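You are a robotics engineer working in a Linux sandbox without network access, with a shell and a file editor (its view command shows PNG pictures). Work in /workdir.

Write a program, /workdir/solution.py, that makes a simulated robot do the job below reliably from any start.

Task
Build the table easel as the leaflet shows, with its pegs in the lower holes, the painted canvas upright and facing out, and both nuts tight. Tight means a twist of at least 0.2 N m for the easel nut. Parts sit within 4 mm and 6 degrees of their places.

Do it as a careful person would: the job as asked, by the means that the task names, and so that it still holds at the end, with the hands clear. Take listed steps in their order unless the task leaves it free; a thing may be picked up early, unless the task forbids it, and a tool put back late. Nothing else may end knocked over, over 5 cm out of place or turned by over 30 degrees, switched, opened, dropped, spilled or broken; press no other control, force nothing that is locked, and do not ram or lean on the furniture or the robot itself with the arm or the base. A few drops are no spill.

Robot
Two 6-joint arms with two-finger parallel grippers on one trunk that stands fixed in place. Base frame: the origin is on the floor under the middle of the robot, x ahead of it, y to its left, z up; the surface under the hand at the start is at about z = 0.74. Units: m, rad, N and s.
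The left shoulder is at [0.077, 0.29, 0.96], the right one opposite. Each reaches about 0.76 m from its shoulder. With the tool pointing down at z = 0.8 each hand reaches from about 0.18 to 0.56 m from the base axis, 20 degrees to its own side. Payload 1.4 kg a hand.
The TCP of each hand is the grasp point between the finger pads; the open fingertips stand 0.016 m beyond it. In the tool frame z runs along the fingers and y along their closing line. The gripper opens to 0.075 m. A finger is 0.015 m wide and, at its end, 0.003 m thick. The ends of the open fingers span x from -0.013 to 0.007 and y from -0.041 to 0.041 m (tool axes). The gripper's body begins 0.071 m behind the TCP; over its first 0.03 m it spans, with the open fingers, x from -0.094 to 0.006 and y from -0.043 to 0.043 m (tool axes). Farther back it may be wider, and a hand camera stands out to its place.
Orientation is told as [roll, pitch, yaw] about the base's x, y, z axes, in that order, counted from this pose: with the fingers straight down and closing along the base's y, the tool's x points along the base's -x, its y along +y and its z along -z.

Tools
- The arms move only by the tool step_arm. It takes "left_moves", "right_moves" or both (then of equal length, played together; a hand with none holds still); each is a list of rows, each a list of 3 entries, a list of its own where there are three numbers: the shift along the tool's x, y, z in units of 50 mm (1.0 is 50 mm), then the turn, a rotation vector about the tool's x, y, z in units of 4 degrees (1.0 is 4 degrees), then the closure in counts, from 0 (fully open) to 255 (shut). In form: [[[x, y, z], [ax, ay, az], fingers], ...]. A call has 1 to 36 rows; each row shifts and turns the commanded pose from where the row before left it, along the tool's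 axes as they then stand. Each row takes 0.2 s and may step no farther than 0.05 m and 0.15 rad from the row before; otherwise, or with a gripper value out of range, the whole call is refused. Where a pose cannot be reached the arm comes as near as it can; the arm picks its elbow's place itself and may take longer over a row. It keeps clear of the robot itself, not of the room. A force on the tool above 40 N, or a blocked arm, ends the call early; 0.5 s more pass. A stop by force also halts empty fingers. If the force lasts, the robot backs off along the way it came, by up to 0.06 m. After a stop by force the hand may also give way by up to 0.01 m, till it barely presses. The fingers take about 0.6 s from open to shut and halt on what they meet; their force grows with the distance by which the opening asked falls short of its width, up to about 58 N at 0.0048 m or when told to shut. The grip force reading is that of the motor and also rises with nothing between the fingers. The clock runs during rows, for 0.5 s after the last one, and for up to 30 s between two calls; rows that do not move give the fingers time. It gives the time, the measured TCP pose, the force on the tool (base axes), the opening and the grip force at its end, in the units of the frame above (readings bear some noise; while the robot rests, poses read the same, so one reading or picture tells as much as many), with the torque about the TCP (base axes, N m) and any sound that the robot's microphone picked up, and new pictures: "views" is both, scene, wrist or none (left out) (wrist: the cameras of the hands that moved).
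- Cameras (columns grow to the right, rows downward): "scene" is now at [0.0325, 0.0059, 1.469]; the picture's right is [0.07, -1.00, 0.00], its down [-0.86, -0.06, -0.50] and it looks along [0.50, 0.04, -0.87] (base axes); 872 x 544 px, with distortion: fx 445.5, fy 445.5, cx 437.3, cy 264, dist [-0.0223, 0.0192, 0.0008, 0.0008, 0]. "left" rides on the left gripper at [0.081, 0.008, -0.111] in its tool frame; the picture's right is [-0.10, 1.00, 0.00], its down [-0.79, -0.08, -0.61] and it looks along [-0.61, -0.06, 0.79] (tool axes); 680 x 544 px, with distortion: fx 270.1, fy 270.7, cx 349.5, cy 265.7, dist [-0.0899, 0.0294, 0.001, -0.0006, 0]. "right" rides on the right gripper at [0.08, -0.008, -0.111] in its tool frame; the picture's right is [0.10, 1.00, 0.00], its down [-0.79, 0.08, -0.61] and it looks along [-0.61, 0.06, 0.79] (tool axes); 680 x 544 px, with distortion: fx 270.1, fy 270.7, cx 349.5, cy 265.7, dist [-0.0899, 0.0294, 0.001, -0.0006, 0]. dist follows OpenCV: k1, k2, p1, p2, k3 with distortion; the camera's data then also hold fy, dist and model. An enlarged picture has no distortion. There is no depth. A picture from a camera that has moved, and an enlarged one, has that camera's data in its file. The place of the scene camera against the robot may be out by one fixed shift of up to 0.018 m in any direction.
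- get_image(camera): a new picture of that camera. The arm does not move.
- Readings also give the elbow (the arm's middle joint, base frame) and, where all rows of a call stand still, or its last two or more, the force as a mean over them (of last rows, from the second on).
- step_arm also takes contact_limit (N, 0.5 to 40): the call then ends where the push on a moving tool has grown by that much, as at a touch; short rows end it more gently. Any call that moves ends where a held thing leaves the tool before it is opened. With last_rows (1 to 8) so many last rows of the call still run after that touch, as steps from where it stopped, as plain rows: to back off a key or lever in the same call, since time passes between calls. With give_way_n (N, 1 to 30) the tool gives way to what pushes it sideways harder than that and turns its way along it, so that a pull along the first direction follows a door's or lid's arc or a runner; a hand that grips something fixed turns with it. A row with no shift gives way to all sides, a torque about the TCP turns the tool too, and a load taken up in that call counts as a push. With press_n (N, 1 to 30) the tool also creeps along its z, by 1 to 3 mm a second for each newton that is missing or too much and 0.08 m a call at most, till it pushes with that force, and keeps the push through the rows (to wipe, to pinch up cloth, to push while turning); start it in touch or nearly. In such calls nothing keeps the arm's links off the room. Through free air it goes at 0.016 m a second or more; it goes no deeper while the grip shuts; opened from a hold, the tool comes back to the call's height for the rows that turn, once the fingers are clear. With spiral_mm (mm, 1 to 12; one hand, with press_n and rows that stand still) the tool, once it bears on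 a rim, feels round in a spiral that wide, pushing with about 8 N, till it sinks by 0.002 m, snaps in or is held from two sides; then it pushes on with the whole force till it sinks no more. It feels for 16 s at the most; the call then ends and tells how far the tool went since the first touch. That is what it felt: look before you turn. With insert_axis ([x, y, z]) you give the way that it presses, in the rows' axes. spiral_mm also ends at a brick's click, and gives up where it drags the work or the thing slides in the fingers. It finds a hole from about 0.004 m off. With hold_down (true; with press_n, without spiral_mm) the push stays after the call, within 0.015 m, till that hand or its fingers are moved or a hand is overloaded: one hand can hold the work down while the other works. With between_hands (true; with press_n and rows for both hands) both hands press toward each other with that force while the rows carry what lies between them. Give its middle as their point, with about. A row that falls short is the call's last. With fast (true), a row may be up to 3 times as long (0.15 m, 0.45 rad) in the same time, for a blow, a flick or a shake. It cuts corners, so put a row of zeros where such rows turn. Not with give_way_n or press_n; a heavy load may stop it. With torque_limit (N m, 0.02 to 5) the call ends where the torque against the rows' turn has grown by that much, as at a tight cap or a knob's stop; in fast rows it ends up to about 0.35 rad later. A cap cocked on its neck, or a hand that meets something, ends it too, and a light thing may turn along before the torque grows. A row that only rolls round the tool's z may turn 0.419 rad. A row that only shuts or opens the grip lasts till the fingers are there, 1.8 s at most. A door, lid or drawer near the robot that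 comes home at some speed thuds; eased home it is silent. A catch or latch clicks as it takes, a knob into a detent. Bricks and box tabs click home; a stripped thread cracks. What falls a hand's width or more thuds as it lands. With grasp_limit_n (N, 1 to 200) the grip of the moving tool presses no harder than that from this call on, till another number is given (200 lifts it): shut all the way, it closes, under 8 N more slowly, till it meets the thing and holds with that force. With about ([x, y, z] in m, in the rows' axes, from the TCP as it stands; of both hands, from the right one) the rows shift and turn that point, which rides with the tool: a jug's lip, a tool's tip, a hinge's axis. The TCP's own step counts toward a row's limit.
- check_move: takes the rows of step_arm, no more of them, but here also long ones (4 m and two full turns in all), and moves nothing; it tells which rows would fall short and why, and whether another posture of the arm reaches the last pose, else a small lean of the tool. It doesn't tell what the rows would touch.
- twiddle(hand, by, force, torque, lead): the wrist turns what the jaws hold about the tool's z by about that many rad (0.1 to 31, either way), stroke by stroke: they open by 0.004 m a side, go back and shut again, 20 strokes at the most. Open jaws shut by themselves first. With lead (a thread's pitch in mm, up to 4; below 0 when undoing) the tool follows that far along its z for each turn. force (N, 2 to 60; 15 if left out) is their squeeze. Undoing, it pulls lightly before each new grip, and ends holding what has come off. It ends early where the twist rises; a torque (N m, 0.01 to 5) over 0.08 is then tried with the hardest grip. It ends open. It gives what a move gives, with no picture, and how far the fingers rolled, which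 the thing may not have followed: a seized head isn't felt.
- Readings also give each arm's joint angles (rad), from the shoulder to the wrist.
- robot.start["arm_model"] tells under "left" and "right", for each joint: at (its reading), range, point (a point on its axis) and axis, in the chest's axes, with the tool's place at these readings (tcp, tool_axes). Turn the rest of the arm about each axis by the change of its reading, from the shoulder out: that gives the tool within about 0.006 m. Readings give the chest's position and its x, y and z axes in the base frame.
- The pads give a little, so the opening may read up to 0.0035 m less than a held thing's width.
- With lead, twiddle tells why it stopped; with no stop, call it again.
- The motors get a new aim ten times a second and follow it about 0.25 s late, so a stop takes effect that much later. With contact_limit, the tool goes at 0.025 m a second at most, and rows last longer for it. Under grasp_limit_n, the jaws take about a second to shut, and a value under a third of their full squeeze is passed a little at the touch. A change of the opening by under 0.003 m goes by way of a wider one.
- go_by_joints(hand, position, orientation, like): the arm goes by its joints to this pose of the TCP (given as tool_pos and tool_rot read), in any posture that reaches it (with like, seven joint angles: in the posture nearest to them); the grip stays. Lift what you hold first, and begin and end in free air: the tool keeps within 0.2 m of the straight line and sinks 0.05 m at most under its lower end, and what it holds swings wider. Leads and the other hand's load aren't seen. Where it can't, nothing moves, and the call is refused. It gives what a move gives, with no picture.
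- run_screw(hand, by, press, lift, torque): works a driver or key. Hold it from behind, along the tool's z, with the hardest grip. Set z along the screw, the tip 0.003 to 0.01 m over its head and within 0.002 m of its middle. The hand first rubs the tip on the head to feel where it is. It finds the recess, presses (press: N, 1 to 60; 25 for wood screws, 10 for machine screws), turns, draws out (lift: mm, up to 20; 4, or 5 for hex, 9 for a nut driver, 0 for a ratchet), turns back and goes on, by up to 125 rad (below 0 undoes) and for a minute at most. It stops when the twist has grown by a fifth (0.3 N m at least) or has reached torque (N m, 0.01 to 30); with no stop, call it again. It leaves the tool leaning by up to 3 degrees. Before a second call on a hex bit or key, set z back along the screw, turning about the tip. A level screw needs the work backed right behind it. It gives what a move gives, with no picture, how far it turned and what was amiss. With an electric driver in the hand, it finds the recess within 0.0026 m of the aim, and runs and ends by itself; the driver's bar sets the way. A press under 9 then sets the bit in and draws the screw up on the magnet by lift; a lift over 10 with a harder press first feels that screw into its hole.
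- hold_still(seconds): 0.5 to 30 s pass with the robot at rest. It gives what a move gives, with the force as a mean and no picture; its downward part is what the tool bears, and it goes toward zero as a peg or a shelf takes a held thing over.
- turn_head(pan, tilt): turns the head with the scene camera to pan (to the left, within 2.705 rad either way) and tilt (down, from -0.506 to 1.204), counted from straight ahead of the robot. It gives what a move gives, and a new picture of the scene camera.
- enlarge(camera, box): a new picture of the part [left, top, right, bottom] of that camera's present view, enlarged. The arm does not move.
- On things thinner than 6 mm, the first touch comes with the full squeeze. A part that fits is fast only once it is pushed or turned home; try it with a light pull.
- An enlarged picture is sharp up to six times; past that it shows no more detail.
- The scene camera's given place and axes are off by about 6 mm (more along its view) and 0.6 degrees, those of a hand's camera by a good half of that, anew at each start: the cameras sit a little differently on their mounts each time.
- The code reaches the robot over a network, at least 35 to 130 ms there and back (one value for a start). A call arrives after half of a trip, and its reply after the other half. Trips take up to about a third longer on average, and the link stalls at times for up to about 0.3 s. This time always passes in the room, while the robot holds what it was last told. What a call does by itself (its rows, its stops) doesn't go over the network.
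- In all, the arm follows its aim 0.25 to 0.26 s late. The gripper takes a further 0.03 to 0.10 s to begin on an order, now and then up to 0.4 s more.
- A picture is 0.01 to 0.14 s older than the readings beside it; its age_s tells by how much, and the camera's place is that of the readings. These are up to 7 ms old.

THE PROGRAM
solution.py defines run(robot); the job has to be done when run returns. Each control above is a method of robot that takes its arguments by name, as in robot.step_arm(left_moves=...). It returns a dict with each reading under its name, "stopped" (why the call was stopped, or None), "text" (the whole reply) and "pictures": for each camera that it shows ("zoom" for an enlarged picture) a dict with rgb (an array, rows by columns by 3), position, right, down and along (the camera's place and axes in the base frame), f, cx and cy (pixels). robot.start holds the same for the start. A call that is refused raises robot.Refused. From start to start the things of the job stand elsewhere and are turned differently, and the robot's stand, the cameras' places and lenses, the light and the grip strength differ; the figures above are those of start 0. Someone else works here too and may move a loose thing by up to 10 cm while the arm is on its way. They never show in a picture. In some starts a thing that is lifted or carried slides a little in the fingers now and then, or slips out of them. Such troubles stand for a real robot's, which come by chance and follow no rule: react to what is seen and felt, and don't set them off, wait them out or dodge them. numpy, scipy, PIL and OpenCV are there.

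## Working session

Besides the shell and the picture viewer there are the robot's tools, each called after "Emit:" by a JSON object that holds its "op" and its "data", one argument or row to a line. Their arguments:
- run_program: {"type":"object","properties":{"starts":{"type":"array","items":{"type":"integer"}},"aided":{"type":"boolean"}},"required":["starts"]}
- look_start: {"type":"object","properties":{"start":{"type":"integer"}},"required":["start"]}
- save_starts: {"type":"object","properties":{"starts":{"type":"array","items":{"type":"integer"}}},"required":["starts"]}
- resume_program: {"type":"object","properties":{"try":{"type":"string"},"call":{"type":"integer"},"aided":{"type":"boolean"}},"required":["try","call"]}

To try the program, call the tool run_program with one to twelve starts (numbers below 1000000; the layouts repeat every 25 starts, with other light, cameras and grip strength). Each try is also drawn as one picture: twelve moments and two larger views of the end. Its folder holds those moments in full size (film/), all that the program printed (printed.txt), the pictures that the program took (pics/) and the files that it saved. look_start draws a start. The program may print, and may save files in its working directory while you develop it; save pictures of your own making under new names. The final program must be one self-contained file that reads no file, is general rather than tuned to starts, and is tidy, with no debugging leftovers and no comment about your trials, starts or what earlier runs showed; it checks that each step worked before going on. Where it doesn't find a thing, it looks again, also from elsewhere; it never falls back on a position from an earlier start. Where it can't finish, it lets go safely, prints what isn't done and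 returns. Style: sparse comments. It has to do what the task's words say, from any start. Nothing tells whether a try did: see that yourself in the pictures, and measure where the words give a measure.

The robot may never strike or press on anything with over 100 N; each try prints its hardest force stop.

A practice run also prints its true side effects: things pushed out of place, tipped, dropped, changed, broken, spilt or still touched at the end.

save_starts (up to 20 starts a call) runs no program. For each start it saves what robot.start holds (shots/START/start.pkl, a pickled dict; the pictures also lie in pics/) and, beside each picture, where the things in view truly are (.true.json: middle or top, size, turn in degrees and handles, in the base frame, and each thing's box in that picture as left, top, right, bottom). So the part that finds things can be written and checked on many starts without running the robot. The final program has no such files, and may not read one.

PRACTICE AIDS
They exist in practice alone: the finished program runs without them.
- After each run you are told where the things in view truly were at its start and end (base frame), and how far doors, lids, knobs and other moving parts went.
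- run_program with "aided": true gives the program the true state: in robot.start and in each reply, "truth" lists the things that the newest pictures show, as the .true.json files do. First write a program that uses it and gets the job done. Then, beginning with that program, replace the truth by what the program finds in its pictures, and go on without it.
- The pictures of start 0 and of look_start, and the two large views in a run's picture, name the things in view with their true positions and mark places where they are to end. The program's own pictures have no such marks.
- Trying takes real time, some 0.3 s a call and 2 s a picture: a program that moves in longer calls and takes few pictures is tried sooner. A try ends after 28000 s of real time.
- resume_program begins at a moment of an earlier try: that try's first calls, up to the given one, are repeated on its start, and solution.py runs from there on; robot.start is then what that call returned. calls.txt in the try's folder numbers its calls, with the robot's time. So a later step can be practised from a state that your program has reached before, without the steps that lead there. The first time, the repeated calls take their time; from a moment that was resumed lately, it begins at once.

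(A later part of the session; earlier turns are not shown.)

```bash
cd /workdir/dev; cat job.py handle.py
```

```text
from handle import *


PLAYS = {'foot': adjoint(mm(0, 60.8)) @ spread((0.3, 0.3, 0.1), (0.1, 0.1, 1)) @ adjoint(mm(0, 60.8)).T,
         'upright': spread(0.6, (1.3, 1.3, 1.5)), 'peg': spread(1, (3, 0.1, 3)), 'ledge': spread(1, 2), 'canvas': spread(3, 2),
         'head': spread(2, 2), 'nut': spread(2, 2)}
FINGERTIP = (-0.003, 0, 0.016)
TRIES = 0.0005 * np.array([(0, 0), (0, 0), (1, 1), (0, 0), (-1, -1), (1, -1), (0, 0), (-1, 1), (2, 0), (-2, 0), (0, 2), (0, -2)])


class Job(Handler):
    """Builds the easel, slot by slot."""

    pressing = None

    def prepare(self):
        for arm in self.arms:
            T = self.parking(arm)
            self.call('go_by_joints', hand=arm.name, position=T[:3, 3].tolist(), orientation=euler_of(T))
            arm.command = ik(arm.side, T)
        self.survey()
        self.mark('surveyed')
        for arm in self.arms:
            self.calibrate(arm)
            self.park(arm)
        middle = (self.boards[0].world[1, 3] - 0.13 + self.boards[1].world[1, 3] + 0.12) / 2
        self.site = pose(rz(math.radians(12)), (max(0.4, self.edge + 0.115), middle + 0.035, TABLE))
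        self.mark('prepared')

    def mark(self, name):
        pass

    def slot_for(self, part):
        return next(s for s in self.slots if s.kind == part.kind and s.part is None)

    def shift_aside(self, part, endings):
        starts = self.holds(part.kind, part.world, self.pairs(part.kind), [part])
        found = self.stopover(part, starts, endings)
        if found is None:
            raise Trouble('there is no place to put the %s down' % part.kind)
        arm, grasp, W = found
        self.note('aside', part.kind, arm.name, W[:3, 3], yaw_of(W))
        self.park(self.other(arm))
        self.take(arm, part, grasp)
        self.put_down(arm, W)
        self.mark('aside')

    def fetch(self, slot):
        """Brings a part for the slot into a hand, in a grasp that can put it in."""
        endings = self.endings(slot, self.easel)
        for _ in range(4):
            choices = [(cost + endings[arm, grasp.final], part, arm, grasp) for part in self.loose(slot.kind)
                       for (arm, grasp), cost in self.holds(part.kind, part.world, endings, [part]).items()]
            if choices:
                cost, part, arm, grasp = min(choices, key=lambda c: c[0])
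                self.note('fetch', part.kind, arm.name, cost, len(choices), grasp.T[:3, 3], grasp.T[:3, 2])
                self.park(self.other(arm))
                self.take(arm, part, grasp)
                return arm
            self.shift_aside(self.loose(slot.kind)[0], endings)
        raise Trouble('no grasp was found for the %s' % slot.kind)

    def turned(self, arm, slot):
        """The best of the turns in which the held part can go into its slot."""
        room = Room(arm, self.built_before(slot, self.easel))
        cost, k = min((slot.cost(room, self.easel, turn @ inv(arm.held.T), arm.width + 0.01), k) for k, turn in enumerate(slot.turns))
        self.note('turn', k, cost)
        self.belief.turn(arm.held, inv(slot.turns[k]))

    def lay_rail(self, arm, slot):
        part = arm.held
        self.put_down(arm, self.site)
        slot.part = part
        self.belief.insist(part, None, pose(rz(yaw_of(part.world)), (*part.world[:2, 3], TABLE)), spread((300, 300, 0.2), (0.1, 0.1, 300)))

    def guide(self, slot, base=None, tilt=0.):
        """How the held part is led in: by its key, or tilted, by its hole for one of two bases."""
        self.slot, self.base, self.tilt = slot, base, pose(ry(tilt))
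        self.key = slot.key if base is None else shift((inv(slot.T) @ base.T)[0, 3]) @ slot.key

    def aim(self, out=0., aside=(0, 0)):
        """The pose for the key on the parts that it goes on, drawn out by some way."""
        slot = self.slot
        K = slot.T @ self.key @ shift(z=out)
        if len(slot.on) == 1:
            return slot.on[0].part.world @ inv(slot.on[0].T) @ K @ shift(*aside)
        ends = {s: s.part.world @ shift(z=(inv(s.T) @ K)[2, 3]) for s in slot.on}
        a, b = ends.values()
        x = unit(a[:3, 3] - b[:3, 3])
        y = unit(np.cross(a[:3, 2] + b[:3, 2], x))
        return pose(np.array([x, y, np.cross(x, y)]).T, ends.get(self.base, (a + b) / 2)[:3, 3]) @ shift(*aside)

    def tool_at(self, arm, out=0., aside=(0, 0)):
        return self.aim(out, aside) @ self.tilt @ inv(arm.held.T @ self.key)

    def miss(self, arm):
        """How the held part's key lies to its way in: aside, still to go, and turned."""
        K = arm.held.world @ self.key @ inv(self.tilt)
        out = offset(self.aim(), K)[2]
        return offset(self.aim(out), K) + np.r_[0, 0, out, 0, 0, 0]

    def shaken(self, size=1.):
        """Takes in that the easel may have slid on the table, and its uprights rocked in their sockets."""
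        self.belief.loosen(self.slots[0].part, spread((size, size, 0), (0, 0, 0.6 * size)))
        for slot in self.slots:
            if slot.part and slot.kind == 'upright':
                self.belief.loosen(slot.part, spread(0.05, np.array([0.25, 0.4, 0.3]) * size + (size > 1) * 0.5), slot.part.world @ mm(z=14))

    def relocate(self):
        """Finds the easel again after it may have been pushed some way."""
        self.belief.loosen(self.slots[0].part, spread((10, 10, 0), (0, 0, 5)))
        built = [s.part for s in self.slots if s.part]
        good = self.look(None, [built], apply(self.easel, (0, -0.04, 0.06)), 0.4)[0].good
        self.note('relocate', good, self.easel[:3, 3], yaw_of(self.easel))
        return good

    def beside(self, arm, poses):
        """The room that is left for the other arm while this one goes through some poses."""
        swept = [arm.balls(q) for q in (arm.solve(T, -1) for T in [arm.T] + poses) if q is not None]
        return Room(self.other(arm), self.solids(), np.vstack(swept))

    def steady(self, room, foot, force):
        """Holds the easel down by a foot, with shut fingers."""
        arm = room.arm
        costs = [(room.cost(shift(z=0.005) @ foot.world @ g.T, 0) + g.cost, k) for k, g in enumerate(PRESSES)]
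        for cost, k in sorted(costs)[:30]:
            T = shift(z=0.005) @ foot.world @ PRESSES[k].T
            above = room.way_out(T, 0) if cost < NEVER and room.gap(arm.solve(T), 0) > 0.002 else None
            if above is not None and self.room(arm).route(arm.q, arm.solve(above), arm.opening) is not None:
                break
        else:
            return False
        self.note('steady', arm.name, cost, PRESSES[k].T[:3, 3], PRESSES[k].T[:3, 2])
        self.go(arm, arm.solve(above), 0.004)
        self.glance(arm)
        T = foot.world @ PRESSES[k].T
        arm.line(shift(z=0.006) @ T)
        arm.settle(shift(z=0.004) @ T, 1.5, 1, 2)
        arm.push([T] * 2, -0.3 * force * EZ, FINGERTIP)
        arm.push([T] * 2, -force * EZ, FINGERTIP)
        self.note('presses', offset(T, arm.T), arm.force)
        self.pressing = arm
        return True

    def unsteady(self):
        arm, self.pressing = self.pressing, None
        if arm:
            arm.push([arm.T] * 2, 0 * EZ, FINGERTIP)
            T = shift(z=0.005) @ arm.T
            away = self.room(arm).way_out(T, 0)
            arm.follow(arm.steps(T) + arm.steps(T @ shift(z=-0.04) if away is None else away, start=T))

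    def observers(self, arm, out):
        """The cameras that are to watch a part go in; the other hand comes to help where its view adds much."""
        other, room = self.other(arm), self.beside(arm, [self.tool_at(arm, z) for z in (out, out / 2, 0)])
        if self.slot.kind == 'peg' and self.steady(room, self.slot.on[0].on[0].part, 8):
            return [arm, None, other]
        weights = np.array([1, 1, 0.2, 0.02 ** 2, 0.02 ** 2, 0.02 ** 2])
        q = self.vantage(other, [arm.held] + [s.part for s in self.slot.on], self.aim(out), self.slot.span, weights, room)
        if q is None or self.room(other).route(other.q, q, WIDEST) is None:
            return [arm, None]
        self.go(other, q, WIDEST)
        self.glance(other)
        return [arm, None, other]

    def inspect(self, arm, out):
        """Looks at the held part and the parts that it goes on."""
        slot = self.slot
        parts = [arm.held] + [s.part for s in slot.on]
        middle = self.aim(out) @ inv(self.key) @ slot.key @ shift(z=min(0, slot.mouth - out) * (out > slot.mouth))
        seen, missed = self.watch(self.eyes, parts, middle, slot.span)
        self.note('seen', self.miss(arm), len(seen), len(missed))
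        if missed - {arm.held}:
            self.relocate()
            seen, missed = self.watch(self.eyes, parts, middle, slot.span)
        if not seen >= set(parts[1:]) or (missed and out > slot.mouth):
            raise Trouble('the %s and its place are not both to be seen' % slot.kind)
        return self.miss(arm)

    def align(self, arm, out, within=1.):
        """Looks and corrects till the held part is on its way in, some way out."""
        for _ in range(4):
            miss = self.inspect(arm, out)
            if np.abs(miss[:2]).max() * 1000 < within and np.abs(miss[3:]).max() < 0.02:
                return
            arm.settle(self.tool_at(arm, out), (within / 2, within / 2, 1.5), 0.5, 2, arm.held.T @ self.key)

    def shove(self, arm, out, force, wiggle=0.):
        """Moves the held part along its way in and pushes, rocking it by wiggle degrees; gives how far it still has to go."""
        key, goal, start = arm.held.T @ self.key, self.aim(out) @ self.tilt, self.miss(arm)[2]
        poses = [self.aim(z) @ self.tilt for z in np.linspace(start, out, int(abs(start - out) / 0.005) + 2)[1:]] + [goal] * 2
        if wiggle:
            sway = [math.radians(wiggle) * np.array([math.cos(t), math.sin(t), 0.6 * math.sin(1.5 * t)]) for t in np.arange(10) * 1.2]
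            poses += [goal @ pose(rot(v)) for v in sway] + [goal] * 2
        arm.push([K @ inv(key) for K in poses], -force * goal[:3, 2], key[:3, 3])
        self.note('shove', out * 1000, force, wiggle, self.miss(arm), arm.force)
        return self.miss(arm)[2]

    def enter(self, arm, depth=0.0055, above=0.003):
        """Tries the part at the mouth, a little elsewhere each time, till it goes in."""
        mouth, level = self.slot.mouth, self.slot.kind == 'peg'
        for k, aside in enumerate(TRIES):
            arm.line(self.tool_at(arm, mouth + above, aside), 0.03, False)
            if k % 3 == 0:
                self.shaken(0.5 * (k > 0))
                self.align(arm, mouth + above)
            self.note('settle', arm.settle(self.tool_at(arm, mouth + above, aside), (0.4, 0.4, 1.5), 0.5, 4, arm.held.T @ self.key))
            arm.line(self.tool_at(arm, mouth - depth, aside), 0.015, False)
            self.note('peck', self.miss(arm))
            if self.miss(arm)[2] > mouth - 0.0035:
                self.shove(arm, mouth - depth, 2.5 if self.pressing else 1.2, 0.7)
            if level:
                self.shaken(1.5)
                self.inspect(arm, mouth)
            if self.miss(arm)[2] < mouth - 0.003:
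                return
        raise Trouble('the %s does not go in' % self.slot.kind)

    def home(self, arm, force):
        """Pushes a part that has entered all the way in."""
        left = self.shove(arm, 0, min(1, force / 2))
        for share, wiggle in ((0.5, 0), (1, 1), (1, 2)):
            if left > 0.0012:
                left = self.shove(arm, 0, share * force, wiggle)
        if left > 0.003:
            raise Trouble('the %s does not go home' % self.slot.kind)

    def present(self, arm, slot):
        """Carries the held part to just before its slot, and sets the cameras on it."""
        self.guide(slot)
        self.go(arm, arm.solve(self.aim() @ inv(slot.key) @ slot.shifts[0] @ inv(arm.held.T), 0))
        self.shaken()
        self.glance(arm, arm.held)
        self.eyes = self.observers(arm, slot.mouth + 0.003)
        self.mark('over ' + slot.kind)

    def release(self, arm, slot):
        """Lets go of a part in its slot and checks that it stays there."""
        part, parent = arm.held, slot.on[0] if slot.kind in ('upright', 'peg') else self.slots[0]
        self.shove(arm, 0, 0)
        self.let_go(arm, 0.008)
        self.unsteady()
        self.shaken()
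        self.belief.attach(part, parent.part)
        if slot.kind == 'upright':
            part.T = part.T @ mm(z=14) @ pose(rx(-0.018)) @ mm(z=-14)
        self.glance(arm, part)
        place = self.aim() @ inv(self.key)
        self.note('placed', offset(place, part.world))
        slot.part = part
        self.belief.insist(part, parent.part, inv(parent.part.world) @ place, PLAYS[slot.kind])

    def lay_foot(self, arm, slot):
        self.enter(arm)
        self.home(arm, 4)

    lay_upright = lay_foot

    def lay_peg(self, arm, slot):
        self.enter(arm)
        for _ in range(3):
            self.shove(arm, -0.001, (0.5, 2, 3)[_], _)
            self.shaken(1.5)
            if self.inspect(arm, slot.mouth)[2] < 0.001:
                return
        raise Trouble('the peg does not go home')

    def lay_ledge(self, arm, slot):
        """Tilted a little, it takes the upright far from the hand first, and then leads that one along."""
        hand = inv(arm.held.T)[0, 3]
        far, near = sorted(slot.on, key=lambda s: s.T[0, 3] * hand)
        for base in (far, near):
            self.guide(slot, base, math.copysign(0.075, far.T[0, 3]))
            self.enter(arm, above=0.003 if base is far else 0.002)
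        self.guide(slot)
        self.home(arm, 2.5)

    lay_head = lay_ledge

    def lay_canvas(self, arm, slot):
        arm.line(self.tool_at(arm, 0.013, (0, -0.004)))
        self.inspect(arm, 0.013)
        arm.settle(self.tool_at(arm, 0.013, (0, -0.003)), (1.5, 1, 1.5), 0.7, 3, arm.held.T)
        arm.line(self.tool_at(arm, 0.003, (0, -0.002)), 0.02, False)
        self.home(arm, 2)

    def fill(self, slot):
        while slot.kind == 'rail' and not any(a.held for a in self.arms):
            blockers = [t for t in self.blockers(self.site) if t.kind != 'rail']
            if not blockers:
                break
            self.shift_aside(blockers[0], self.endings(self.slot_for(blockers[0]), self.site))
        arm = next((a for a in self.arms if a.held), None)
        if arm is None:
            arm = self.fetch(slot)
            self.turned(arm, slot)
            self.mark('holds ' + slot.kind)
        if slot.on and getattr(self, 'slot', None) is not slot:
            self.present(arm, slot)
        getattr(self, 'lay_' + slot.kind)(arm, slot)
        if slot.on:
            self.release(arm, slot)
        self.mark('done ' + slot.kind)

    def build(self):
        if self.site is None:
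            self.prepare()
        for slot in self.slots:
            while slot.part is None:
                try:
                    if self.unsure and not any(a.held for a in self.arms):
                        self.review()
                    self.fill(slot)
                except Moved as trouble:
                    self.note('moved', trouble)
                    self.tries = getattr(self, 'tries', 0) + 1
                    if self.tries > 4:
                        raise
                    self.review()
from plan import *


class Moved(Trouble):
    pass


class Handler(Planner):
    """Looks at parts, takes them and puts them down."""

    unsure = False

    def load(self, arm):
        return moved(arm.held.T, SKIN[arm.held.kind]) if arm.held else None

    def go(self, arm, q, opening=None):
        """Takes an arm to joint angles, clear of everything."""
        route = self.room(arm).route(arm.q, q, arm.opening if opening is None else max(opening, arm.opening), self.load(arm))
        if route is None:
            raise Trouble('there is no way for the %s arm' % arm.name)
        arm.travel(route, None if opening is None else closure(opening))

    def parking(self, arm):
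        return pose(rz(1.2 * arm.side) @ DOWN, (0.13, 0.56 * arm.side, 0.98))

    def park(self, arm):
        if gap(arm.T, self.parking(arm))[0] > 0.05:
            self.go(arm, arm.solve(self.parking(arm), -1))

    def glance(self, arm, first=None):
        """Looks through a hand's camera at all that it shows, and gives the fits."""
        view, fits = self.shoot(arm), {}
        for thing in sorted(self.showing(view, self.things), key=lambda t: (t is first, -t.shape.radius)):
            fit = fits[thing] = self.sight(view, [thing], 0.6 if thing in self.boards else 0.72, thing in self.boards)
            if fit.count > 40 and fit.quality < 0.4 and thing in self.loose():
                self.unsure = True
        return fits

    def lens(self, arm):
        return self.lenses[arm.name if arm else 'scene']

    def zoom(self, arm, T, at, span):
        return float(np.clip(self.lens(arm)['size'][1] * apply(inv(T), at)[2] / self.lens(arm)['f'] / span, 1.05, 6))

    def look(self, arm, groups, at, span):
        """An enlarged look at a point, span wide, through a hand's camera or the head's."""
        view = self.shoot(arm, at, self.zoom(arm, (arm.camera if arm else self.head).world, at, span))
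        return [self.sight(view, group) for group in groups]

    def prospect(self, arm, parts, K, span, q=None):
        """The doubt that a look would leave about each part, in the axes of the pose K; with q, from those joint angles."""
        T = self.head.world if arm is None else arm.camera.world if q is None else arm.pose(q) @ arm.camera.T
        view = Outlook(self.lens(arm), Frame(T), K[:3, 3], self.zoom(arm, T, K[:3, 3], span))
        bodies = [(SAME, Balls(a.balls(q if a is arm else None))) for a in self.arms]
        doubts = []
        for part in parts:
            t = Trace(view, K, [part.solid], [o.solid for o in self.things if o is not part] + bodies, 14.)
            if len(t) < 10:
                doubts.append(spread(50, 30))
                continue
            J = t.rates(t.n)
            doubts.append(np.linalg.inv(J.T @ J / max(1., len(t) / 30.) ** 0.5 + np.linalg.inv(spread(50, 30))) + self.blur(view, K, t.P))
        return doubts

    def vantage(self, arm, parts, K, span, weights, room):
        """Joint angles from which a hand's camera best shows how the parts lie to each other, beside the other cameras."""
        known = sum(np.linalg.inv(sum(self.prospect(eye, parts, K, span))) for eye in (self.other(arm), None))
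        rng, best = np.random.default_rng(2), (math.sqrt(weights @ np.diag(np.linalg.inv(known))), None)
        before, count = best[0], 0
        heading = math.atan2(K[1, 3] - 0.3 * arm.side, K[0, 3] - 0.06)
        for _ in range(700):
            yaw, pitch, swing, roll = rng.uniform((-0.5, -1.4, -1.2, -1.9), (0.5, 0, 1.2, 1.9))
            R = rz(heading + yaw) @ ry(pitch) @ rx(swing) @ rz(roll) @ DOWN
            subject = apply(arm.camera.T, unit(rng.uniform((-0.8, -0.75, 1), (0.8, 0.1, 1))) * rng.uniform(0.12, 0.26))
            q = arm.solve(pose(R, K[:3, 3] - R @ subject), 0.1)
            if q is None or room.gap(q, WIDEST) < 0.025:
                continue
            doubt = np.linalg.inv(known + np.linalg.inv(sum(self.prospect(arm, parts, K, span, q))))
            best = min(best, (math.sqrt(weights @ np.diag(doubt)) + 1e-4 * np.abs(q - arm.q) @ LEVER, q), key=lambda b: b[0])
            count += 1
            if count == 45:
                break
        self.note('vantage', before * 1000, best[0] * 1000, count)
        return best[1] if before > 0.0004 and best[0] < 0.8 * before else None

    def watch(self, eyes, parts, K, span):
        """Looks at parts around the pose K through the cameras that show them; gives those seen, and those missed."""
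        seen, missed = set(), set()
        for eye in eyes:
            shown = [p for p, d in zip(parts, self.prospect(eye, parts, K, span)) if d[0, 0] < 0.04 ** 2]
            if len(shown) > 1 or (shown and eye and eye.held):
                for part, fit in zip(shown, self.look(eye, [[p] for p in shown], K[:3, 3], span)):
                    (seen if fit.good else missed if fit.count > 20 else set()).add(part)
        return seen, missed - seen

    def review(self):
        """Looks over the whole table and finds the parts that have moved."""
        for arm in self.arms:
            self.park(arm)
        view, lost = self.survey_view(), []
        for thing in self.loose():
            if thing.parent is None:
                self.belief.loosen(thing, spread(1.5, 1), thing.world @ shift(*thing.shape.centre))
                fit = self.sight(view, [thing])
                if not fit.good and fit.count > 25:
                    lost.append(thing)
        found = self.discover(view, [t.kind for t in lost], lost=lost) if lost else []
        self.note('review', [t.kind for t in lost], [t.middle for t in found])
        self.unsure = False

    def calibrate(self, arm):
        """Learns an arm's errors from looks at the things on its side."""
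        board = self.boards[arm.side < 0].world[:3, 3]
        for x, y, z, yaw, pitch, roll in ((-0.06, 0, 0.93, 0, 15, 0), (-0.08, -0.07, 0.88, -65, 10, 15), (-0.09, -0.14, 0.9, 20, 30, -20)):
            R = ry(-math.radians(pitch)) @ rx(math.radians(roll) * arm.side) @ rz(math.radians(yaw) * arm.side) @ DOWN
            for up in (0, 0.03, 0.06):
                q = arm.solve(pose(R, (min(board[0], 0.48) + x, board[1] + y * arm.side, z + up)))
                if q is not None and self.room(arm).gap(q, WIDEST) > 0.03:
                    self.go(arm, q)
                    self.glance(arm)
                    break

    def take(self, arm, part, grasp):
        """Grips a part after a close look at it, and lifts it."""
        above = self.room(arm).way_out(part.world @ grasp.T, grasp.open)
        if above is None:
            self.park(self.other(arm))
            above = self.room(arm).way_out(part.world @ grasp.T, grasp.open)
        if above is None:
            raise Moved('the %s is not to be reached' % part.kind)
        self.go(arm, arm.solve(above), grasp.open + 0.008)
        self.belief.loosen(part, spread(1, 0.7), part.world @ shift(*part.shape.centre))
        fits = self.glance(arm, part)
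        if part not in fits or not fits[part].good or self.unsure:
            raise Moved('a part is not where it was')
        self.look(arm, [[part]], (part.world @ grasp.T)[:3, 3], min(0.16, 4 * part.shape.radius))
        room, goal = self.room(arm), part.world @ grasp.T
        rise = next((z for z in np.arange(0, 0.004, 0.0005) if room.cost(shift(z=z) @ goal, grasp.open) < NEVER), None)
        above = None if rise is None else room.way_out(shift(z=rise) @ goal, grasp.open)
        if above is None:
            raise Moved('the %s lies otherwise than it seemed' % part.kind)
        goal = shift(z=rise) @ goal
        near = blend(goal, above, 0.45)
        arm.follow(arm.steps(near), True, closure(grasp.open))
        arm.settle(near, (2, 1.5, 2), 1.2, 3)
        arm.line(goal, 0.04)
        miss = arm.settle(goal, (1.2, 1.5, 1.2), 1.2, 3)
        self.note('take', part.kind, miss)
        if np.abs(miss[:3]).max() > 0.004:
            arm.line(above)
            raise Moved('the fingers did not get around the %s' % part.kind)
        arm.grip(0, 9 if grasp.skew else 45)
        self.note('width', arm.opening, grasp.width)
        if not -0.005 < arm.opening - grasp.width < 0.003 + 0.025 * grasp.skew:
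            arm.grip(grasp.open)
            arm.line(above)
            raise Moved('the fingers missed the %s' % part.kind)
        up = self.lift(self.room(arm, [part]), part.kind, part.world, grasp)
        up = shift(z=0.03) @ arm.T if up is None else up @ inv(part.world @ grasp.T) @ arm.T
        arm.held, arm.width = part, grasp.width - 0.001
        self.belief.attach(part, arm.tool)
        arm.line(up, 0.04)
        if grasp.skew:
            arm.grip(0, 45)
            self.note('width', arm.opening, grasp.width)
            part.T = inv(grasp.final.T) @ grasp.T @ part.T
        self.held_flat(arm, grasp)
        self.look(arm, [[part]], arm.T[:3, 3], min(0.2, 4 * part.shape.radius))

    def held_flat(self, arm, grasp):
        """Takes in that the pads have drawn the part in between them."""
        M, loose = adjoint(grasp.final.T), 1 + 8 * grasp.skew
        self.belief.loosen(arm.held, spread((0.7 * loose, 3, 0.7 * loose), (4, 1.5 * loose, 4)), arm.T)
        self.belief.insist(arm.held, arm.tool, inv(grasp.final.T), M @ spread((300, 0.4 * loose, 300), (0.8 * loose, 300, 0.8 * loose)) @ M.T)

    def let_go(self, arm, spare=0.012):
        """Opens the fingers and backs off."""
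        part = arm.held
        self.belief.attach(part, None)
        self.belief.loosen(part, spread(1, 1), arm.T)
        arm.held, opening = None, arm.width + 0.002 + spare
        arm.grip(opening)
        room = self.room(arm)
        away = room.way_out(arm.T, opening)
        if away is None:
            away = room.way_out(arm.T, opening, far=0.03)
        arm.line(arm.T @ shift(z=-0.03) if away is None else away)

    def put_down(self, arm, W):
        """Lays the held part at W, where it rests on the table or a board."""
        part = arm.held
        grasp = Grasp((0, 0, 0), EY, -EZ, 0, arm.width * 1000)
        grasp.T = inv(part.T)
        above = self.lift(self.room(arm), part.kind, W, grasp)
        if above is None:
            raise Trouble('the %s cannot be put there' % part.kind)
        self.go(arm, arm.solve(above))
        self.glance(arm, part)
        near = shift(z=0.008) @ W @ inv(part.T)
        arm.line(near)
        arm.settle(near, 2, 0.8, 3, part.T)
        arm.line(shift(z=-0.0015) @ W @ inv(part.T), 0.03, False)
        self.note('down', offset(W, part.world))
        self.let_go(arm)
        self.glance(arm, part)
        self.ground(part)
```

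```bash
cd /workdir/dev; cat arm.py bench.py body.py
```

```text
from belief import *
from body import *
from vision import camera_pose

STIFFNESS = np.array([80, 80, 80, 10, 10, 10.])
FRICTION = np.array([4.0, 11.5, 8.5, 5.5, 5.5, 6.5]) / 1000
BACKLASH = np.array([2.4, 0.6, 0.2, 0.5, 1.2, 1.5]) / 1000
DROOP = np.array([0, 0.4, 0.5, 2, 1.3, 1.5]) / 1000
GIVE = np.array([0, 0.7, 0.6, 5, 7, 1]) / 1000
PLAY = np.diag((np.array([0.9, 0.7, 0.7, 1.0, 1.1, 1.5]) / 1000) ** 2)
LINK_MASS = np.triu(np.tile([1.47, 0.98, 0.47, 0.4, 0.75], (6, 1)), -1)
MASS = {'rail': 0.06, 'foot': 0.07, 'upright': 0.03, 'peg': 0.025, 'ledge': 0.075, 'canvas': 0.1, 'head': 0.06, 'nut': 0.04}
LEVER = np.array([0.55, 0.55, 0.45, 0.3, 0.24, 0.16])
WIDEST = 0.075


def closure(opening):
    return round(255 * (1 - min(opening, WIDEST) / WIDEST))


class Trouble(Exception):
    pass


class Slipped(Trouble):
    pass


class JointError(Frame):
    """What the joints' true angles have beyond their readings."""

    def __init__(self, arm, parent):
        super().__init__(np.eye(4), parent)
        self.arm, self.q = arm, np.zeros(6)

    def twists(self):
        _, P, A = chain(self.arm.side, self.arm.q)
        return adjoint(self.arm.base.T) @ np.vstack([np.cross(P, A).T, A.T])

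    def bump(self, d):
        self.q = self.q + d
        self.arm.refresh()


class Arm:
    """Moves by true joint angles q; the commands make up for the readings' errors, friction and load."""

    def __init__(self, bench, name, start):
        self.bench, self.name, self.side = bench, name, SIDE[name]
        belief, shoulder = bench.belief, shift(0.06, 0.3 * self.side, 0.92)
        self.base = belief.add(Frame(shoulder @ pose(ry(-0.013)) @ inv(shoulder)), 0)
        belief.loosen(self.base, spread((13, 6, 3), (0.25, 0.35, 0.1)), shoulder)
        self.zero = belief.add(JointError(self, self.base), np.diag(np.array([0.012, 0.008, 0.008, 0.05, 0.04, 0.05]) ** 2))
        self.tool = belief.add(JointError(self, self.zero), PLAY)
        mount = inv(read_pose(start, name)) @ camera_pose(start['pictures'][name])
        self.camera = belief.add(Frame(mount, self.tool), spread((2.5, 2.5, 3.5), 0.25))
        self.held, self.width, self.fingers, self.command = None, 0., 0, None
        self.slack, self.lag = np.zeros(6), {1: FRICTION.copy(), -1: -FRICTION}
        self.read = read_joints(start, name)
        self.take(start)

    def take(self, reply):
        T, q = read_pose(reply, self.name), read_joints(reply, self.name)
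        here = fk(self.side, q)
        weight = np.repeat([4., 0.8], 3)
        J = jacobian(self.side, q) * weight[:, None]
        miss = np.r_[T[:3, 3] - here[:3, 3], rotvec(T[:3, :3] @ here[:3, :3].T)] * weight
        q = q + np.linalg.solve(J.T @ J + np.eye(6), J.T @ miss)
        keep = np.full(6, math.exp(-np.abs(q - self.read).max() / 0.06))
        self.bench.belief.fade(self.tool, keep, PLAY)
        self.tool.q = self.tool.q * keep
        self.slack = np.clip(self.slack - (q - self.read), -BACKLASH, BACKLASH)
        self.read, self.opening = q, reply[self.name + '_gripper_width']
        self.force, self.angles = np.array(reply[self.name + '_wrist_force']), list(reply[self.name + '_joint angles'])
        self.refresh()

    def lagging(self):
        return np.zeros(6) if self.command is None else self.command - self.read + self.load(self.read) / STIFFNESS

    def bearing(self):
        """The joint torques with which the arm pushes on something."""
        lag = self.lagging()
        return STIFFNESS * (lag - np.clip(lag, -1.3 * FRICTION, 1.3 * FRICTION))

    def refresh(self):
        self.q = self.read + self.error(self.read + self.zero.q, self.bearing()) + self.slack
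        self.tool.T = fk(self.side, self.q)

    def error(self, q, bearing=0.):
        T, P, A = chain(self.side, q)
        centres = np.array([(P[1] + P[2]) / 2, (P[2] + P[3]) / 2, P[3], P[4], apply(T, (-0.04, 0, -0.1))])
        moment = LINK_MASS @ centres - LINK_MASS.sum(1)[:, None] * P
        torque = 9.81 * (A[:, 1] * moment[:, 0] - A[:, 0] * moment[:, 1]) + self.load(q) - bearing
        return self.zero.q + self.tool.q + GIVE * torque + DROOP * np.tanh(torque / 0.05)

    def torques(self, q, force, point):
        """The joint torques of a force at a point of the tool frame."""
        T, P, A = chain(self.side, q)
        return np.cross(A, apply(T, point) - P) @ force

    def load(self, q):
        if not self.held:
            return np.zeros(6)
        return self.torques(q, -9.81 * MASS[self.held.kind] * EZ, apply(self.held.T, self.held.shape.centre))

    @property
    def T(self):
        return self.tool.world

    def pose(self, q):
        return self.base.T @ fk(self.side, q)

    def solve(self, T, margin=0.03):
        q = ik(self.side, inv(self.base.T) @ T, margin)
        if q is not None and margin >= 0 and ((q - self.zero.q < LOW + margin) | (q - self.zero.q > HIGH - margin)).any():
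            return None
        return q

    def balls(self, q=None, opening=None):
        q = self.q if q is None else q
        hand = hand_balls(self.opening if opening is None else opening)
        return np.vstack([moved(self.pose(q), hand), moved(self.base.T, link_balls(self.side, q))])

    def send(self, commands, fingers=None, **options):
        """Plays joint commands as rows, and gives the last reply."""
        self.fingers = self.fingers if fingers is None else fingers
        poses = [fk(self.side, self.command)]
        for q in commands:
            T = fk(self.side, q)
            n = int(max(np.divide(gap(poses[-1], T), (0.048, 0.145)))) + 1
            poses += [fk(self.side, self.command + (q - self.command) * k / n) for k in range(1, n + 1)]
            self.command = q
        rows = [row_between(A, B, self.fingers) for A, B in zip(poses, poses[1:])]
        for k in range(0, len(rows), 36):
            reply = self.bench.call('step_arm', **{self.name + '_moves': rows[k:k + 36]}, **options)
            if 'out of reach' in reply['text']:
                reply['stopped'] = reply['stopped'] or 'out of reach'
            if reply['stopped']:
                self.command = None
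                break
        return reply

    def anchor(self, again=False):
        """Makes the command known again: where the arm stands if it is lost, else where it ought to be."""
        if self.command is None or again:
            if self.command is None:
                self.command = np.clip(self.read, LOW + 0.01, HIGH - 0.01)
            T, before = fk(self.side, self.command), self.read
            self.bench.call('go_by_joints', hand=self.name, position=T[:3, 3].tolist(), orientation=euler_of(T), like=self.angles)
            if np.abs(self.read - before).max() > 0.006:
                self.bench.note('anchor', self.name, np.round((self.read - before) * 1000).tolist(), np.round(self.read, 2).tolist())

    def aims(self, path):
        """The commands that lead through true joint angles, and the way that each joint last went."""
        commands, way, at = [], np.zeros(6), self.q
        for q in path:
            turn = np.where(np.abs(q - at) > 0.0015, np.sign(q - at), 0)
            way, at = np.where(turn != 0, turn, way), np.where(turn != 0, q, at)
            lag = np.select([way > 0, way < 0], [self.lag[1], self.lag[-1]], (self.lag[1] + self.lag[-1]) / 2)
            slack = np.where(way != 0, -way * BACKLASH, self.slack)
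            commands.append(np.clip(q - self.error(q) - slack + lag - self.load(q) / STIFFNESS, LOW + 0.005, HIGH - 0.005))
        return commands, way

    def follow(self, path, free=True, fingers=None):
        self.anchor()
        before, start = self.read, self.q
        commands, way = self.aims(path)
        reply = self.send(commands + commands[-1:], fingers)
        self.check(reply)
        if free:
            if len(path) > 12 or (np.abs(self.lagging() - way * FRICTION) > 0.005 + FRICTION * (1.4 - np.abs(way) * 0.7)).any():
                self.anchor(True)
            lag, stuck = self.lagging(), np.abs(self.read - before) < 0.3 * np.abs(path[-1] - start)
            for sign in (1, -1):
                gain = np.where((way == sign) & (np.abs(lag - sign * FRICTION) < 0.016), 0.3 + 0.4 * stuck, 0)
                self.lag[sign] = self.lag[sign] + gain * (lag - self.lag[sign])
            self.slack = np.where((way != 0) & (np.abs(self.read - before) > 0.02), -way * BACKLASH, self.slack)
            self.refresh()

    def check(self, reply):
        if self.held and self.opening < self.width - 0.006:
            raise Slipped('the %s slipped out of the fingers' % self.held.kind)
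        if reply['stopped']:
            raise Trouble('the %s arm was stopped: %s' % (self.name, reply['stopped']))

    def travel(self, route, fingers=None):
        path = []
        for a, b in zip(route, route[1:]):
            n = int(max(np.abs(b - a) @ LEVER / 0.045, np.abs(b - a).sum() / 0.16)) + 2
            t = np.arange(1, n + 1) / n
            path += list(a + np.outer(0.6 * t + 0.2 - 0.2 * np.cos(np.pi * t), b - a))
        self.follow(path, True, fingers)

    def steps(self, goal, speed=0.06, start=None):
        """True joint angles along a straight line to the goal pose, one for each row."""
        start = self.T if start is None else start
        far, turn = gap(start, goal)
        n = int(max(far / (0.2 * speed), turn / 0.08)) + 1
        path = [self.solve(blend(start, goal, k / n), -1) for k in range(1, n + 1)]
        if any(q is None for q in path):
            raise Trouble('a move of the %s arm is out of reach' % self.name)
        return path

    def line(self, goal, speed=0.06, free=True):
        self.follow(self.steps(goal, speed), free)

    def settle(self, goal, mm_within, deg_within=0.8, tries=5, at=None):
        """Corrects till the point at (a pose in the tool frame) is within the limits, along its own axes, of where the goal puts it."""
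        at = np.eye(4) if at is None else at
        for _ in range(tries + 1):
            miss = offset(goal @ at, self.T @ at)
            if (np.abs(miss[:3]) * 1000 <= mm_within).all() and (np.degrees(np.abs(miss[3:])) <= deg_within).all() or _ == tries:
                return miss
            self.line(goal)

    def push(self, poses, force, point):
        """Leads the tool through poses while a point of it (tool frame) pushes with a force."""
        self.anchor()
        path = [self.solve(T, -1) for T in poses]
        if any(q is None for q in path):
            raise Trouble('a move of the %s arm is out of reach' % self.name)
        more = self.torques(path[-1], force, point) * (1 / STIFFNESS + GIVE)
        self.check(self.send([q + more for q in self.aims(path)[0]]))

    def rest(self):
        """The command under which the arm bears on nothing."""
        return self.read + (self.lag[1] + self.lag[-1]) / 2 - self.load(self.q) / STIFFNESS

    def grip(self, opening, force=200):
        """Opens to a width, or shuts with a force if that is 0."""
        self.anchor()
        self.send([self.rest()] * 2, closure(opening), grasp_limit_n=force)
        for _ in range(4):
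            before = self.opening
            self.anchor()
            self.send([self.command])
            if abs(self.opening - before) < 0.0004:
                break
from arm import *
from find import *

TRUNK = (SAME, Shape([(-200, 70, -130, 130, 700, 1600)]))


class Bench:
    """The robot, its cameras and what is known of the things on the table."""

    def __init__(self, robot):
        self.robot, self.belief = robot, Belief()
        self.things, self.fixtures, self.boards, self.head = [], [TRUNK], [], None
        self.arms = [Arm(self, name, robot.start) for name in ('left', 'right')]
        self.lenses = {name: {k: v for k, v in p.items() if k != 'rgb'} | {'size': np.array(p['rgb'].shape[1::-1])}
                       for name, p in robot.start['pictures'].items()}

    def call(self, control, **arguments):
        reply = getattr(self.robot, control)(**arguments)
        if 'left_tool_pos' in reply:
            for arm in self.arms:
                arm.take(reply)
        return reply

    def other(self, arm):
        return self.arms[arm is self.arms[0]]

    def add(self, kind, T, cov):
        self.things.append(self.belief.add(Frame(T, None, kind), cov))
        return self.things[-1]

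    def shoot(self, arm=None, at=None, zoom=1.):
        """A view from an arm's camera or the head's, enlarged around a point if there is one."""
        eye, name = (arm.camera, arm.name) if arm else (self.head, 'scene')
        if at is None:
            return View(self.call('get_image', camera=name)['pictures'][name], eye)
        x = apply(inv(eye.world), at)
        return View(self.enlarged(name, x[:2] / x[2], zoom), eye)

    def enlarged(self, name, slope, zoom):
        lens = self.lenses[name]
        r2, half = min(slope @ slope, 1.5), lens['size'] / zoom / 2
        u = slope * (1 + lens['dist'][0] * r2 + lens['dist'][1] * r2 * r2) * lens['f'] + (lens['cx'], lens['cy'])
        u = np.clip(u, half, lens['size'] - half)
        return self.call('enlarge', camera=name, box=[int(k) for k in np.r_[u - half, u + half]])['pictures']['zoom']

    def screens(self, but=()):
        return [t.solid for t in self.things if t not in but] + [(SAME, Balls(a.balls())) for a in self.arms]

    @staticmethod
    def blur(view, W, P, rough=False):
        """The error that a look at the points P leaves, however well the edges fit, for their frame W."""
        centre = P.mean(0)
        ray = centre - apply(inv(W), view.eye)
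        floor = spread(0.08 + 0.3 * np.linalg.norm(ray), 0.12 + 0.004 / (0.001 + P.std(0).max())) + rough * spread(2, 0.4)
        floor[:3, :3] += np.outer(ray, ray) * (0.002 + 0.00012 / (0.001 + P.std(0).max())) ** 2
        return adjoint(shift(*centre)) @ floor @ adjoint(shift(*centre)).T

    def sight(self, view, group, least=0.72, rough=False):
        """Fits things that move together to a view and, if they are seen there, learns from it."""
        root = group[0]
        W = root.world
        cov = self.belief.doubt(root, view.frame) + self.blur(view, W, root.shape.P, rough)
        fit = search(view, W, cov, [(inv(W) @ t.world, t.shape) for t in group], self.screens(group))
        fit.good = fit.count >= 14 and fit.quality > least and fit.cost < 22
        if fit.good:
            self.belief.measure(root, view.frame, inv(view.T) @ fit.W, fit.seen, self.blur(view, W, fit.trace.P, rough))
        self.trace(view, group, fit)
        return fit

    def ground(self, thing):
        """Takes in that a thing rests on what is under it."""
        balls, under = moved(thing.world, SKIN[thing.kind]), [t.solid for t in self.things if t is not thing]
        lifts = np.arange(0.012, -0.012, -0.0005)
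        k = next((k for k, dz in enumerate(lifts) if clearance(balls + (0, 0, dz, 0), under) < -0.0007), 0)
        if k:
            M = adjoint(inv(thing.world) @ shift(*thing.middle))
            self.belief.insist(thing, None, shift(z=lifts[k - 1]) @ thing.world, M @ spread((300, 300, 1), 300) @ M.T)

    def trace(self, view, group, fit):
        pass

    def note(self, *words):
        pass

    def showing(self, view, things):
        seen = [view.project(apply(t.world, SKIN[t.kind][:, :3])) for t in things]
        return [t for t, (u, z) in zip(things, seen) if (view.inside(u) & (z > 0.02)).mean() > 0.2]

    def survey_view(self):
        zoom = 1300 / self.lenses['scene']['f']
        return View(stitch([self.enlarged('scene', np.array([u, v]), zoom) for v in (-0.17, 0.2) for u in (-0.6, 0, 0.6)]), self.head)

    def chart(self, view, but=()):
        screens = self.screens(list(but) + self.boards)
        return Chart(view, TABLE + 0.016, screens, [b.solid for b in self.boards])

    def survey(self):
        """Finds the boards, what lies ready on them, the table's edge and the leaflet."""
        picture = self.call('turn_head', pan=0, tilt=0.95)['pictures']['scene']
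        self.head = self.belief.add(Frame(camera_pose(picture)), spread(9, 0.5))
        view = self.survey_view()
        chart = Chart(view, TABLE + 0.006, self.screens(), [])
        X = chart.place(np.indices(Chart.SIZE).transpose(1, 2, 0))
        on_table = np.cumsum(cv2.blur(chart.bare.astype(np.float32), (301, 3)) > 0.3, 0) > 0
        for kind, side in (('upright board', 1), ('canvas board', -1)):
            vote = (chart.board + 0.6 * chart.wood) * on_table
            spots = chart.oblongs(vote, SHAPES[kind].high[0] * 2, 0.3, np.radians(np.arange(-105, -74, 2.5)), 1, X[..., 1] * side > 0.05)
            board = self.add(kind, spots[0][1], spread((9, 9, 0.1), (0.02, 0.02, 2.5)))
            if not self.sight(view, [board], 0.55, True).good:
                raise Trouble('the %s is not to be seen' % kind)
            self.boards.append(board)
        lying = LYING @ pose(rz(np.pi)) @ mm(z=-116.5)
        ready = [('upright', 0, mm(0, y, 20) @ lying, spread((1.5, 0.3, 3), (0.2, 1, 0.5))) for y in (-125, -75)]
        ready += [('peg', 1, mm(x, -108.5, 12.5), spread((1, 2, 0.4), (1, 1, 2))) for x in (30, 85)]
        ready += [('canvas', 1, mm(0, 118, 6), spread((2, 1, 0.3), (1.5, 0.3, 0.7)))]
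        for kind, k, T, cov in ready:
            thing = self.add(kind, SAME, 0)
            self.belief.put(thing, self.boards[k], T, cov)
            self.belief.attach(thing, None)
        self.discover(view, ['rail', 'foot', 'foot', 'ledge', 'head', 'nut', 'nut'], on_table)
        for thing in self.things[2:7]:
            self.sight(view, [thing])
        chart = Chart(view, TABLE, self.screens(), [b.solid for b in self.boards])
        rows = cv2.blur((chart.bare & (chart.light > -0.3)).astype(np.float32), (1, 9))[:, 230:530] > 0.5
        self.edge = chart.place((np.percentile(rows.argmax(0), 35), 0))[0]
        clear = (chart.bare | ~chart.shown | (chart.red > 0.03) & (chart.red < 0.22) | (chart.yellow > 0.1) & (chart.red > 0))
        tape = (chart.red < -0.3) & (chart.yellow < -0.4) & (X[..., 1] < 0)
        self.clear = cv2.medianBlur(((clear | tape) & (X[..., 0] > self.edge)).astype(np.uint8), 15) > 0
        self.table = chart
        paper = chart.shown & (chart.yellow < -0.15) & (np.abs(chart.red + 0.1) < 0.12) & (chart.light > -0.1) & (X[..., 0] > 0.6)
        paper = X[cv2.erode((paper & (np.abs(X[..., 1]) < 0.35)).astype(np.uint8), np.ones((9, 9))) > 0] * 1000
        if len(paper):
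            x = np.percentile(paper[:, 0], 0.1) - 12
            self.fixtures.append((SAME, Shape([(x, x + 200, paper[:, 1].min() - 15, paper[:, 1].max() + 15, 740, 1030)])))
        self.table.view = None

    def discover(self, view, kinds, wanted=None, lost=()):
        """Looks for parts anywhere in a view. The lost ones are moved to where they are found, others are added."""
        chart = self.chart(view, lost)
        lost, found = list(lost), []
        for kind, fit in find_parts(chart, kinds, self.screens(lost + self.boards), wanted):
            thing = next((t for t in lost if t.kind == kind), None) or self.add(kind, SAME, 0)
            lost = [t for t in lost if t is not thing]
            M = adjoint(shift(*thing.shape.centre))
            ray = unit(fit.W[:3, 3] - view.eye) @ fit.W[:3, :3]
            cov = spread(2, (5, 2, 2) if kind in BARS else 8)
            cov[:3, :3] += np.outer(ray, ray) * 0.004 ** 2
            self.belief.put(thing, None, fit.W, M @ cov @ M.T)
            self.sight(view, [thing])
            found.append(thing)
        for thing in found:
            self.ground(thing)
        return found

    def all(self, kind):
        return [t for t in self.things if t.kind == kind]
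from parts import *
from scipy.spatial.distance import cdist


def finger_balls():
    balls = []
    for z in (14.4, 10, 5, 0, -6, -13, -21, -30, -41, -54):
        r = 1.6 + (14.4 - z) * 0.13
        near = np.interp(z, (-50, 16), (12, 4)) - r
        far = np.interp(z, (-54, -36, 16), (-96, -62, -10)) + r * 1.3
        balls += [(x, r, z, r) for x in np.linspace(near, far, 2 + int((near - far) / max(6, 1.6 * r)))]
    return np.array(balls) / 1000


FINGER = finger_balls()
PALM = np.array([(x, y, -77, 12) for x in np.linspace(-85, -2, 6) for y in np.linspace(-38, 38, 6)]
                + [(-82, 0, -98, 19), (-44, 0, -108, 33), (-44, 0, -136, 33), (-44, 0, -166, 36)]
                + [(x, 0, -119, 8) for x in range(-5, 70, 11)] + [(82, y, -113, 17) for y in (-7, 7)]) / 1000


def hand_balls(opening):
    one = FINGER + (0, opening / 2, 0, 0)
    return np.vstack([one, one * (1, -1, 1, 1), PALM])


def link_balls(side, q):
    _, P, A = chain(side, q)
    motor = P[4] + 0.062 * A[4]
    links = [(P[0] - 0.04 * EZ, P[1], 2, 0.055), (P[1], P[2], 6, 0.046), (P[2], P[3], 7, 0.046), (P[3], motor, 3, 0.04)]
    return np.vstack([np.c_[np.linspace(a, b, n), np.full(n, r)] for a, b, n, r in links])


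def moved(T, balls):
    return np.c_[apply(T, balls[:, :3]), balls[:, 3]]


def clearance(balls, solids, limit=0.05, floor=TABLE):
    """The least distance from the balls to the floor and to the solids, given as (pose, shape)."""
    least = min(limit, (balls[:, 2] - balls[:, 3]).min() - floor)
    for T, shape in solids:
        P = (balls[:, :3] - T[:3, 3]) @ T[:3, :3]
        box = np.linalg.norm(np.maximum(np.maximum(shape.low - P, P - shape.high), 0), axis=1) - balls[:, 3]
        near = box < max(least, 1e-9)
        if near.any():
            least = min(least, np.maximum(shape.distance(P[near]) - balls[near, 3], np.where(box[near] > 0, box[near], -1)).min())
    return least


def surface_balls(shape):
    """Small balls that cover a solid's edges and faces."""
    step = max(0.004, shape.radius / 11)
    grid = np.stack(np.meshgrid(*[np.linspace(a, b, 2 + int((b - a) / step / 1.5)) for a, b in zip(shape.low, shape.high)]), -1)
    grid = grid.reshape(-1, 3)
    P = np.vstack([shape.points, shape.P, grid[np.abs(shape.distance(grid)) < 1e-4]])
    P = P[np.unique(np.round(P / step), axis=0, return_index=True)[1]]
    return np.c_[P, np.full(len(P), 0.0005)]


SKIN = {kind: surface_balls(shape) for kind, shape in SHAPES.items()}


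def ball_gap(a, b, limit):
    for _ in range(2):
        low, high = (b[:, :3] - b[:, 3:]).min(0) - limit, (b[:, :3] + b[:, 3:]).max(0) + limit
        a, b = b, a[((a[:, :3] + a[:, 3:] > low) & (a[:, :3] - a[:, 3:] < high)).all(1)]
        if not len(b):
            return limit
    return min(limit, (cdist(a[:, :3], b[:, :3]) - a[:, 3:] - b[:, 3]).min())


class Balls:
    """An arm as something that hides what lies behind it."""
    halo = 0.003

    def __init__(self, balls):
        self.balls = balls

    def hides(self, P, eye, grow=0.):
        C, r = self.balls[:, :3] - eye, self.balls[:, 3] + grow
        apart = (C * C).sum(1)
        use = apart > (r + 0.012) ** 2
        far = np.linalg.norm(P - eye, axis=1)[:, None]
        along = (P - eye) @ C[use].T / far
        t = np.clip(along, 0, far)
        return (apart[use] - 2 * t * along + t * t < r[use] ** 2).any(1)
```

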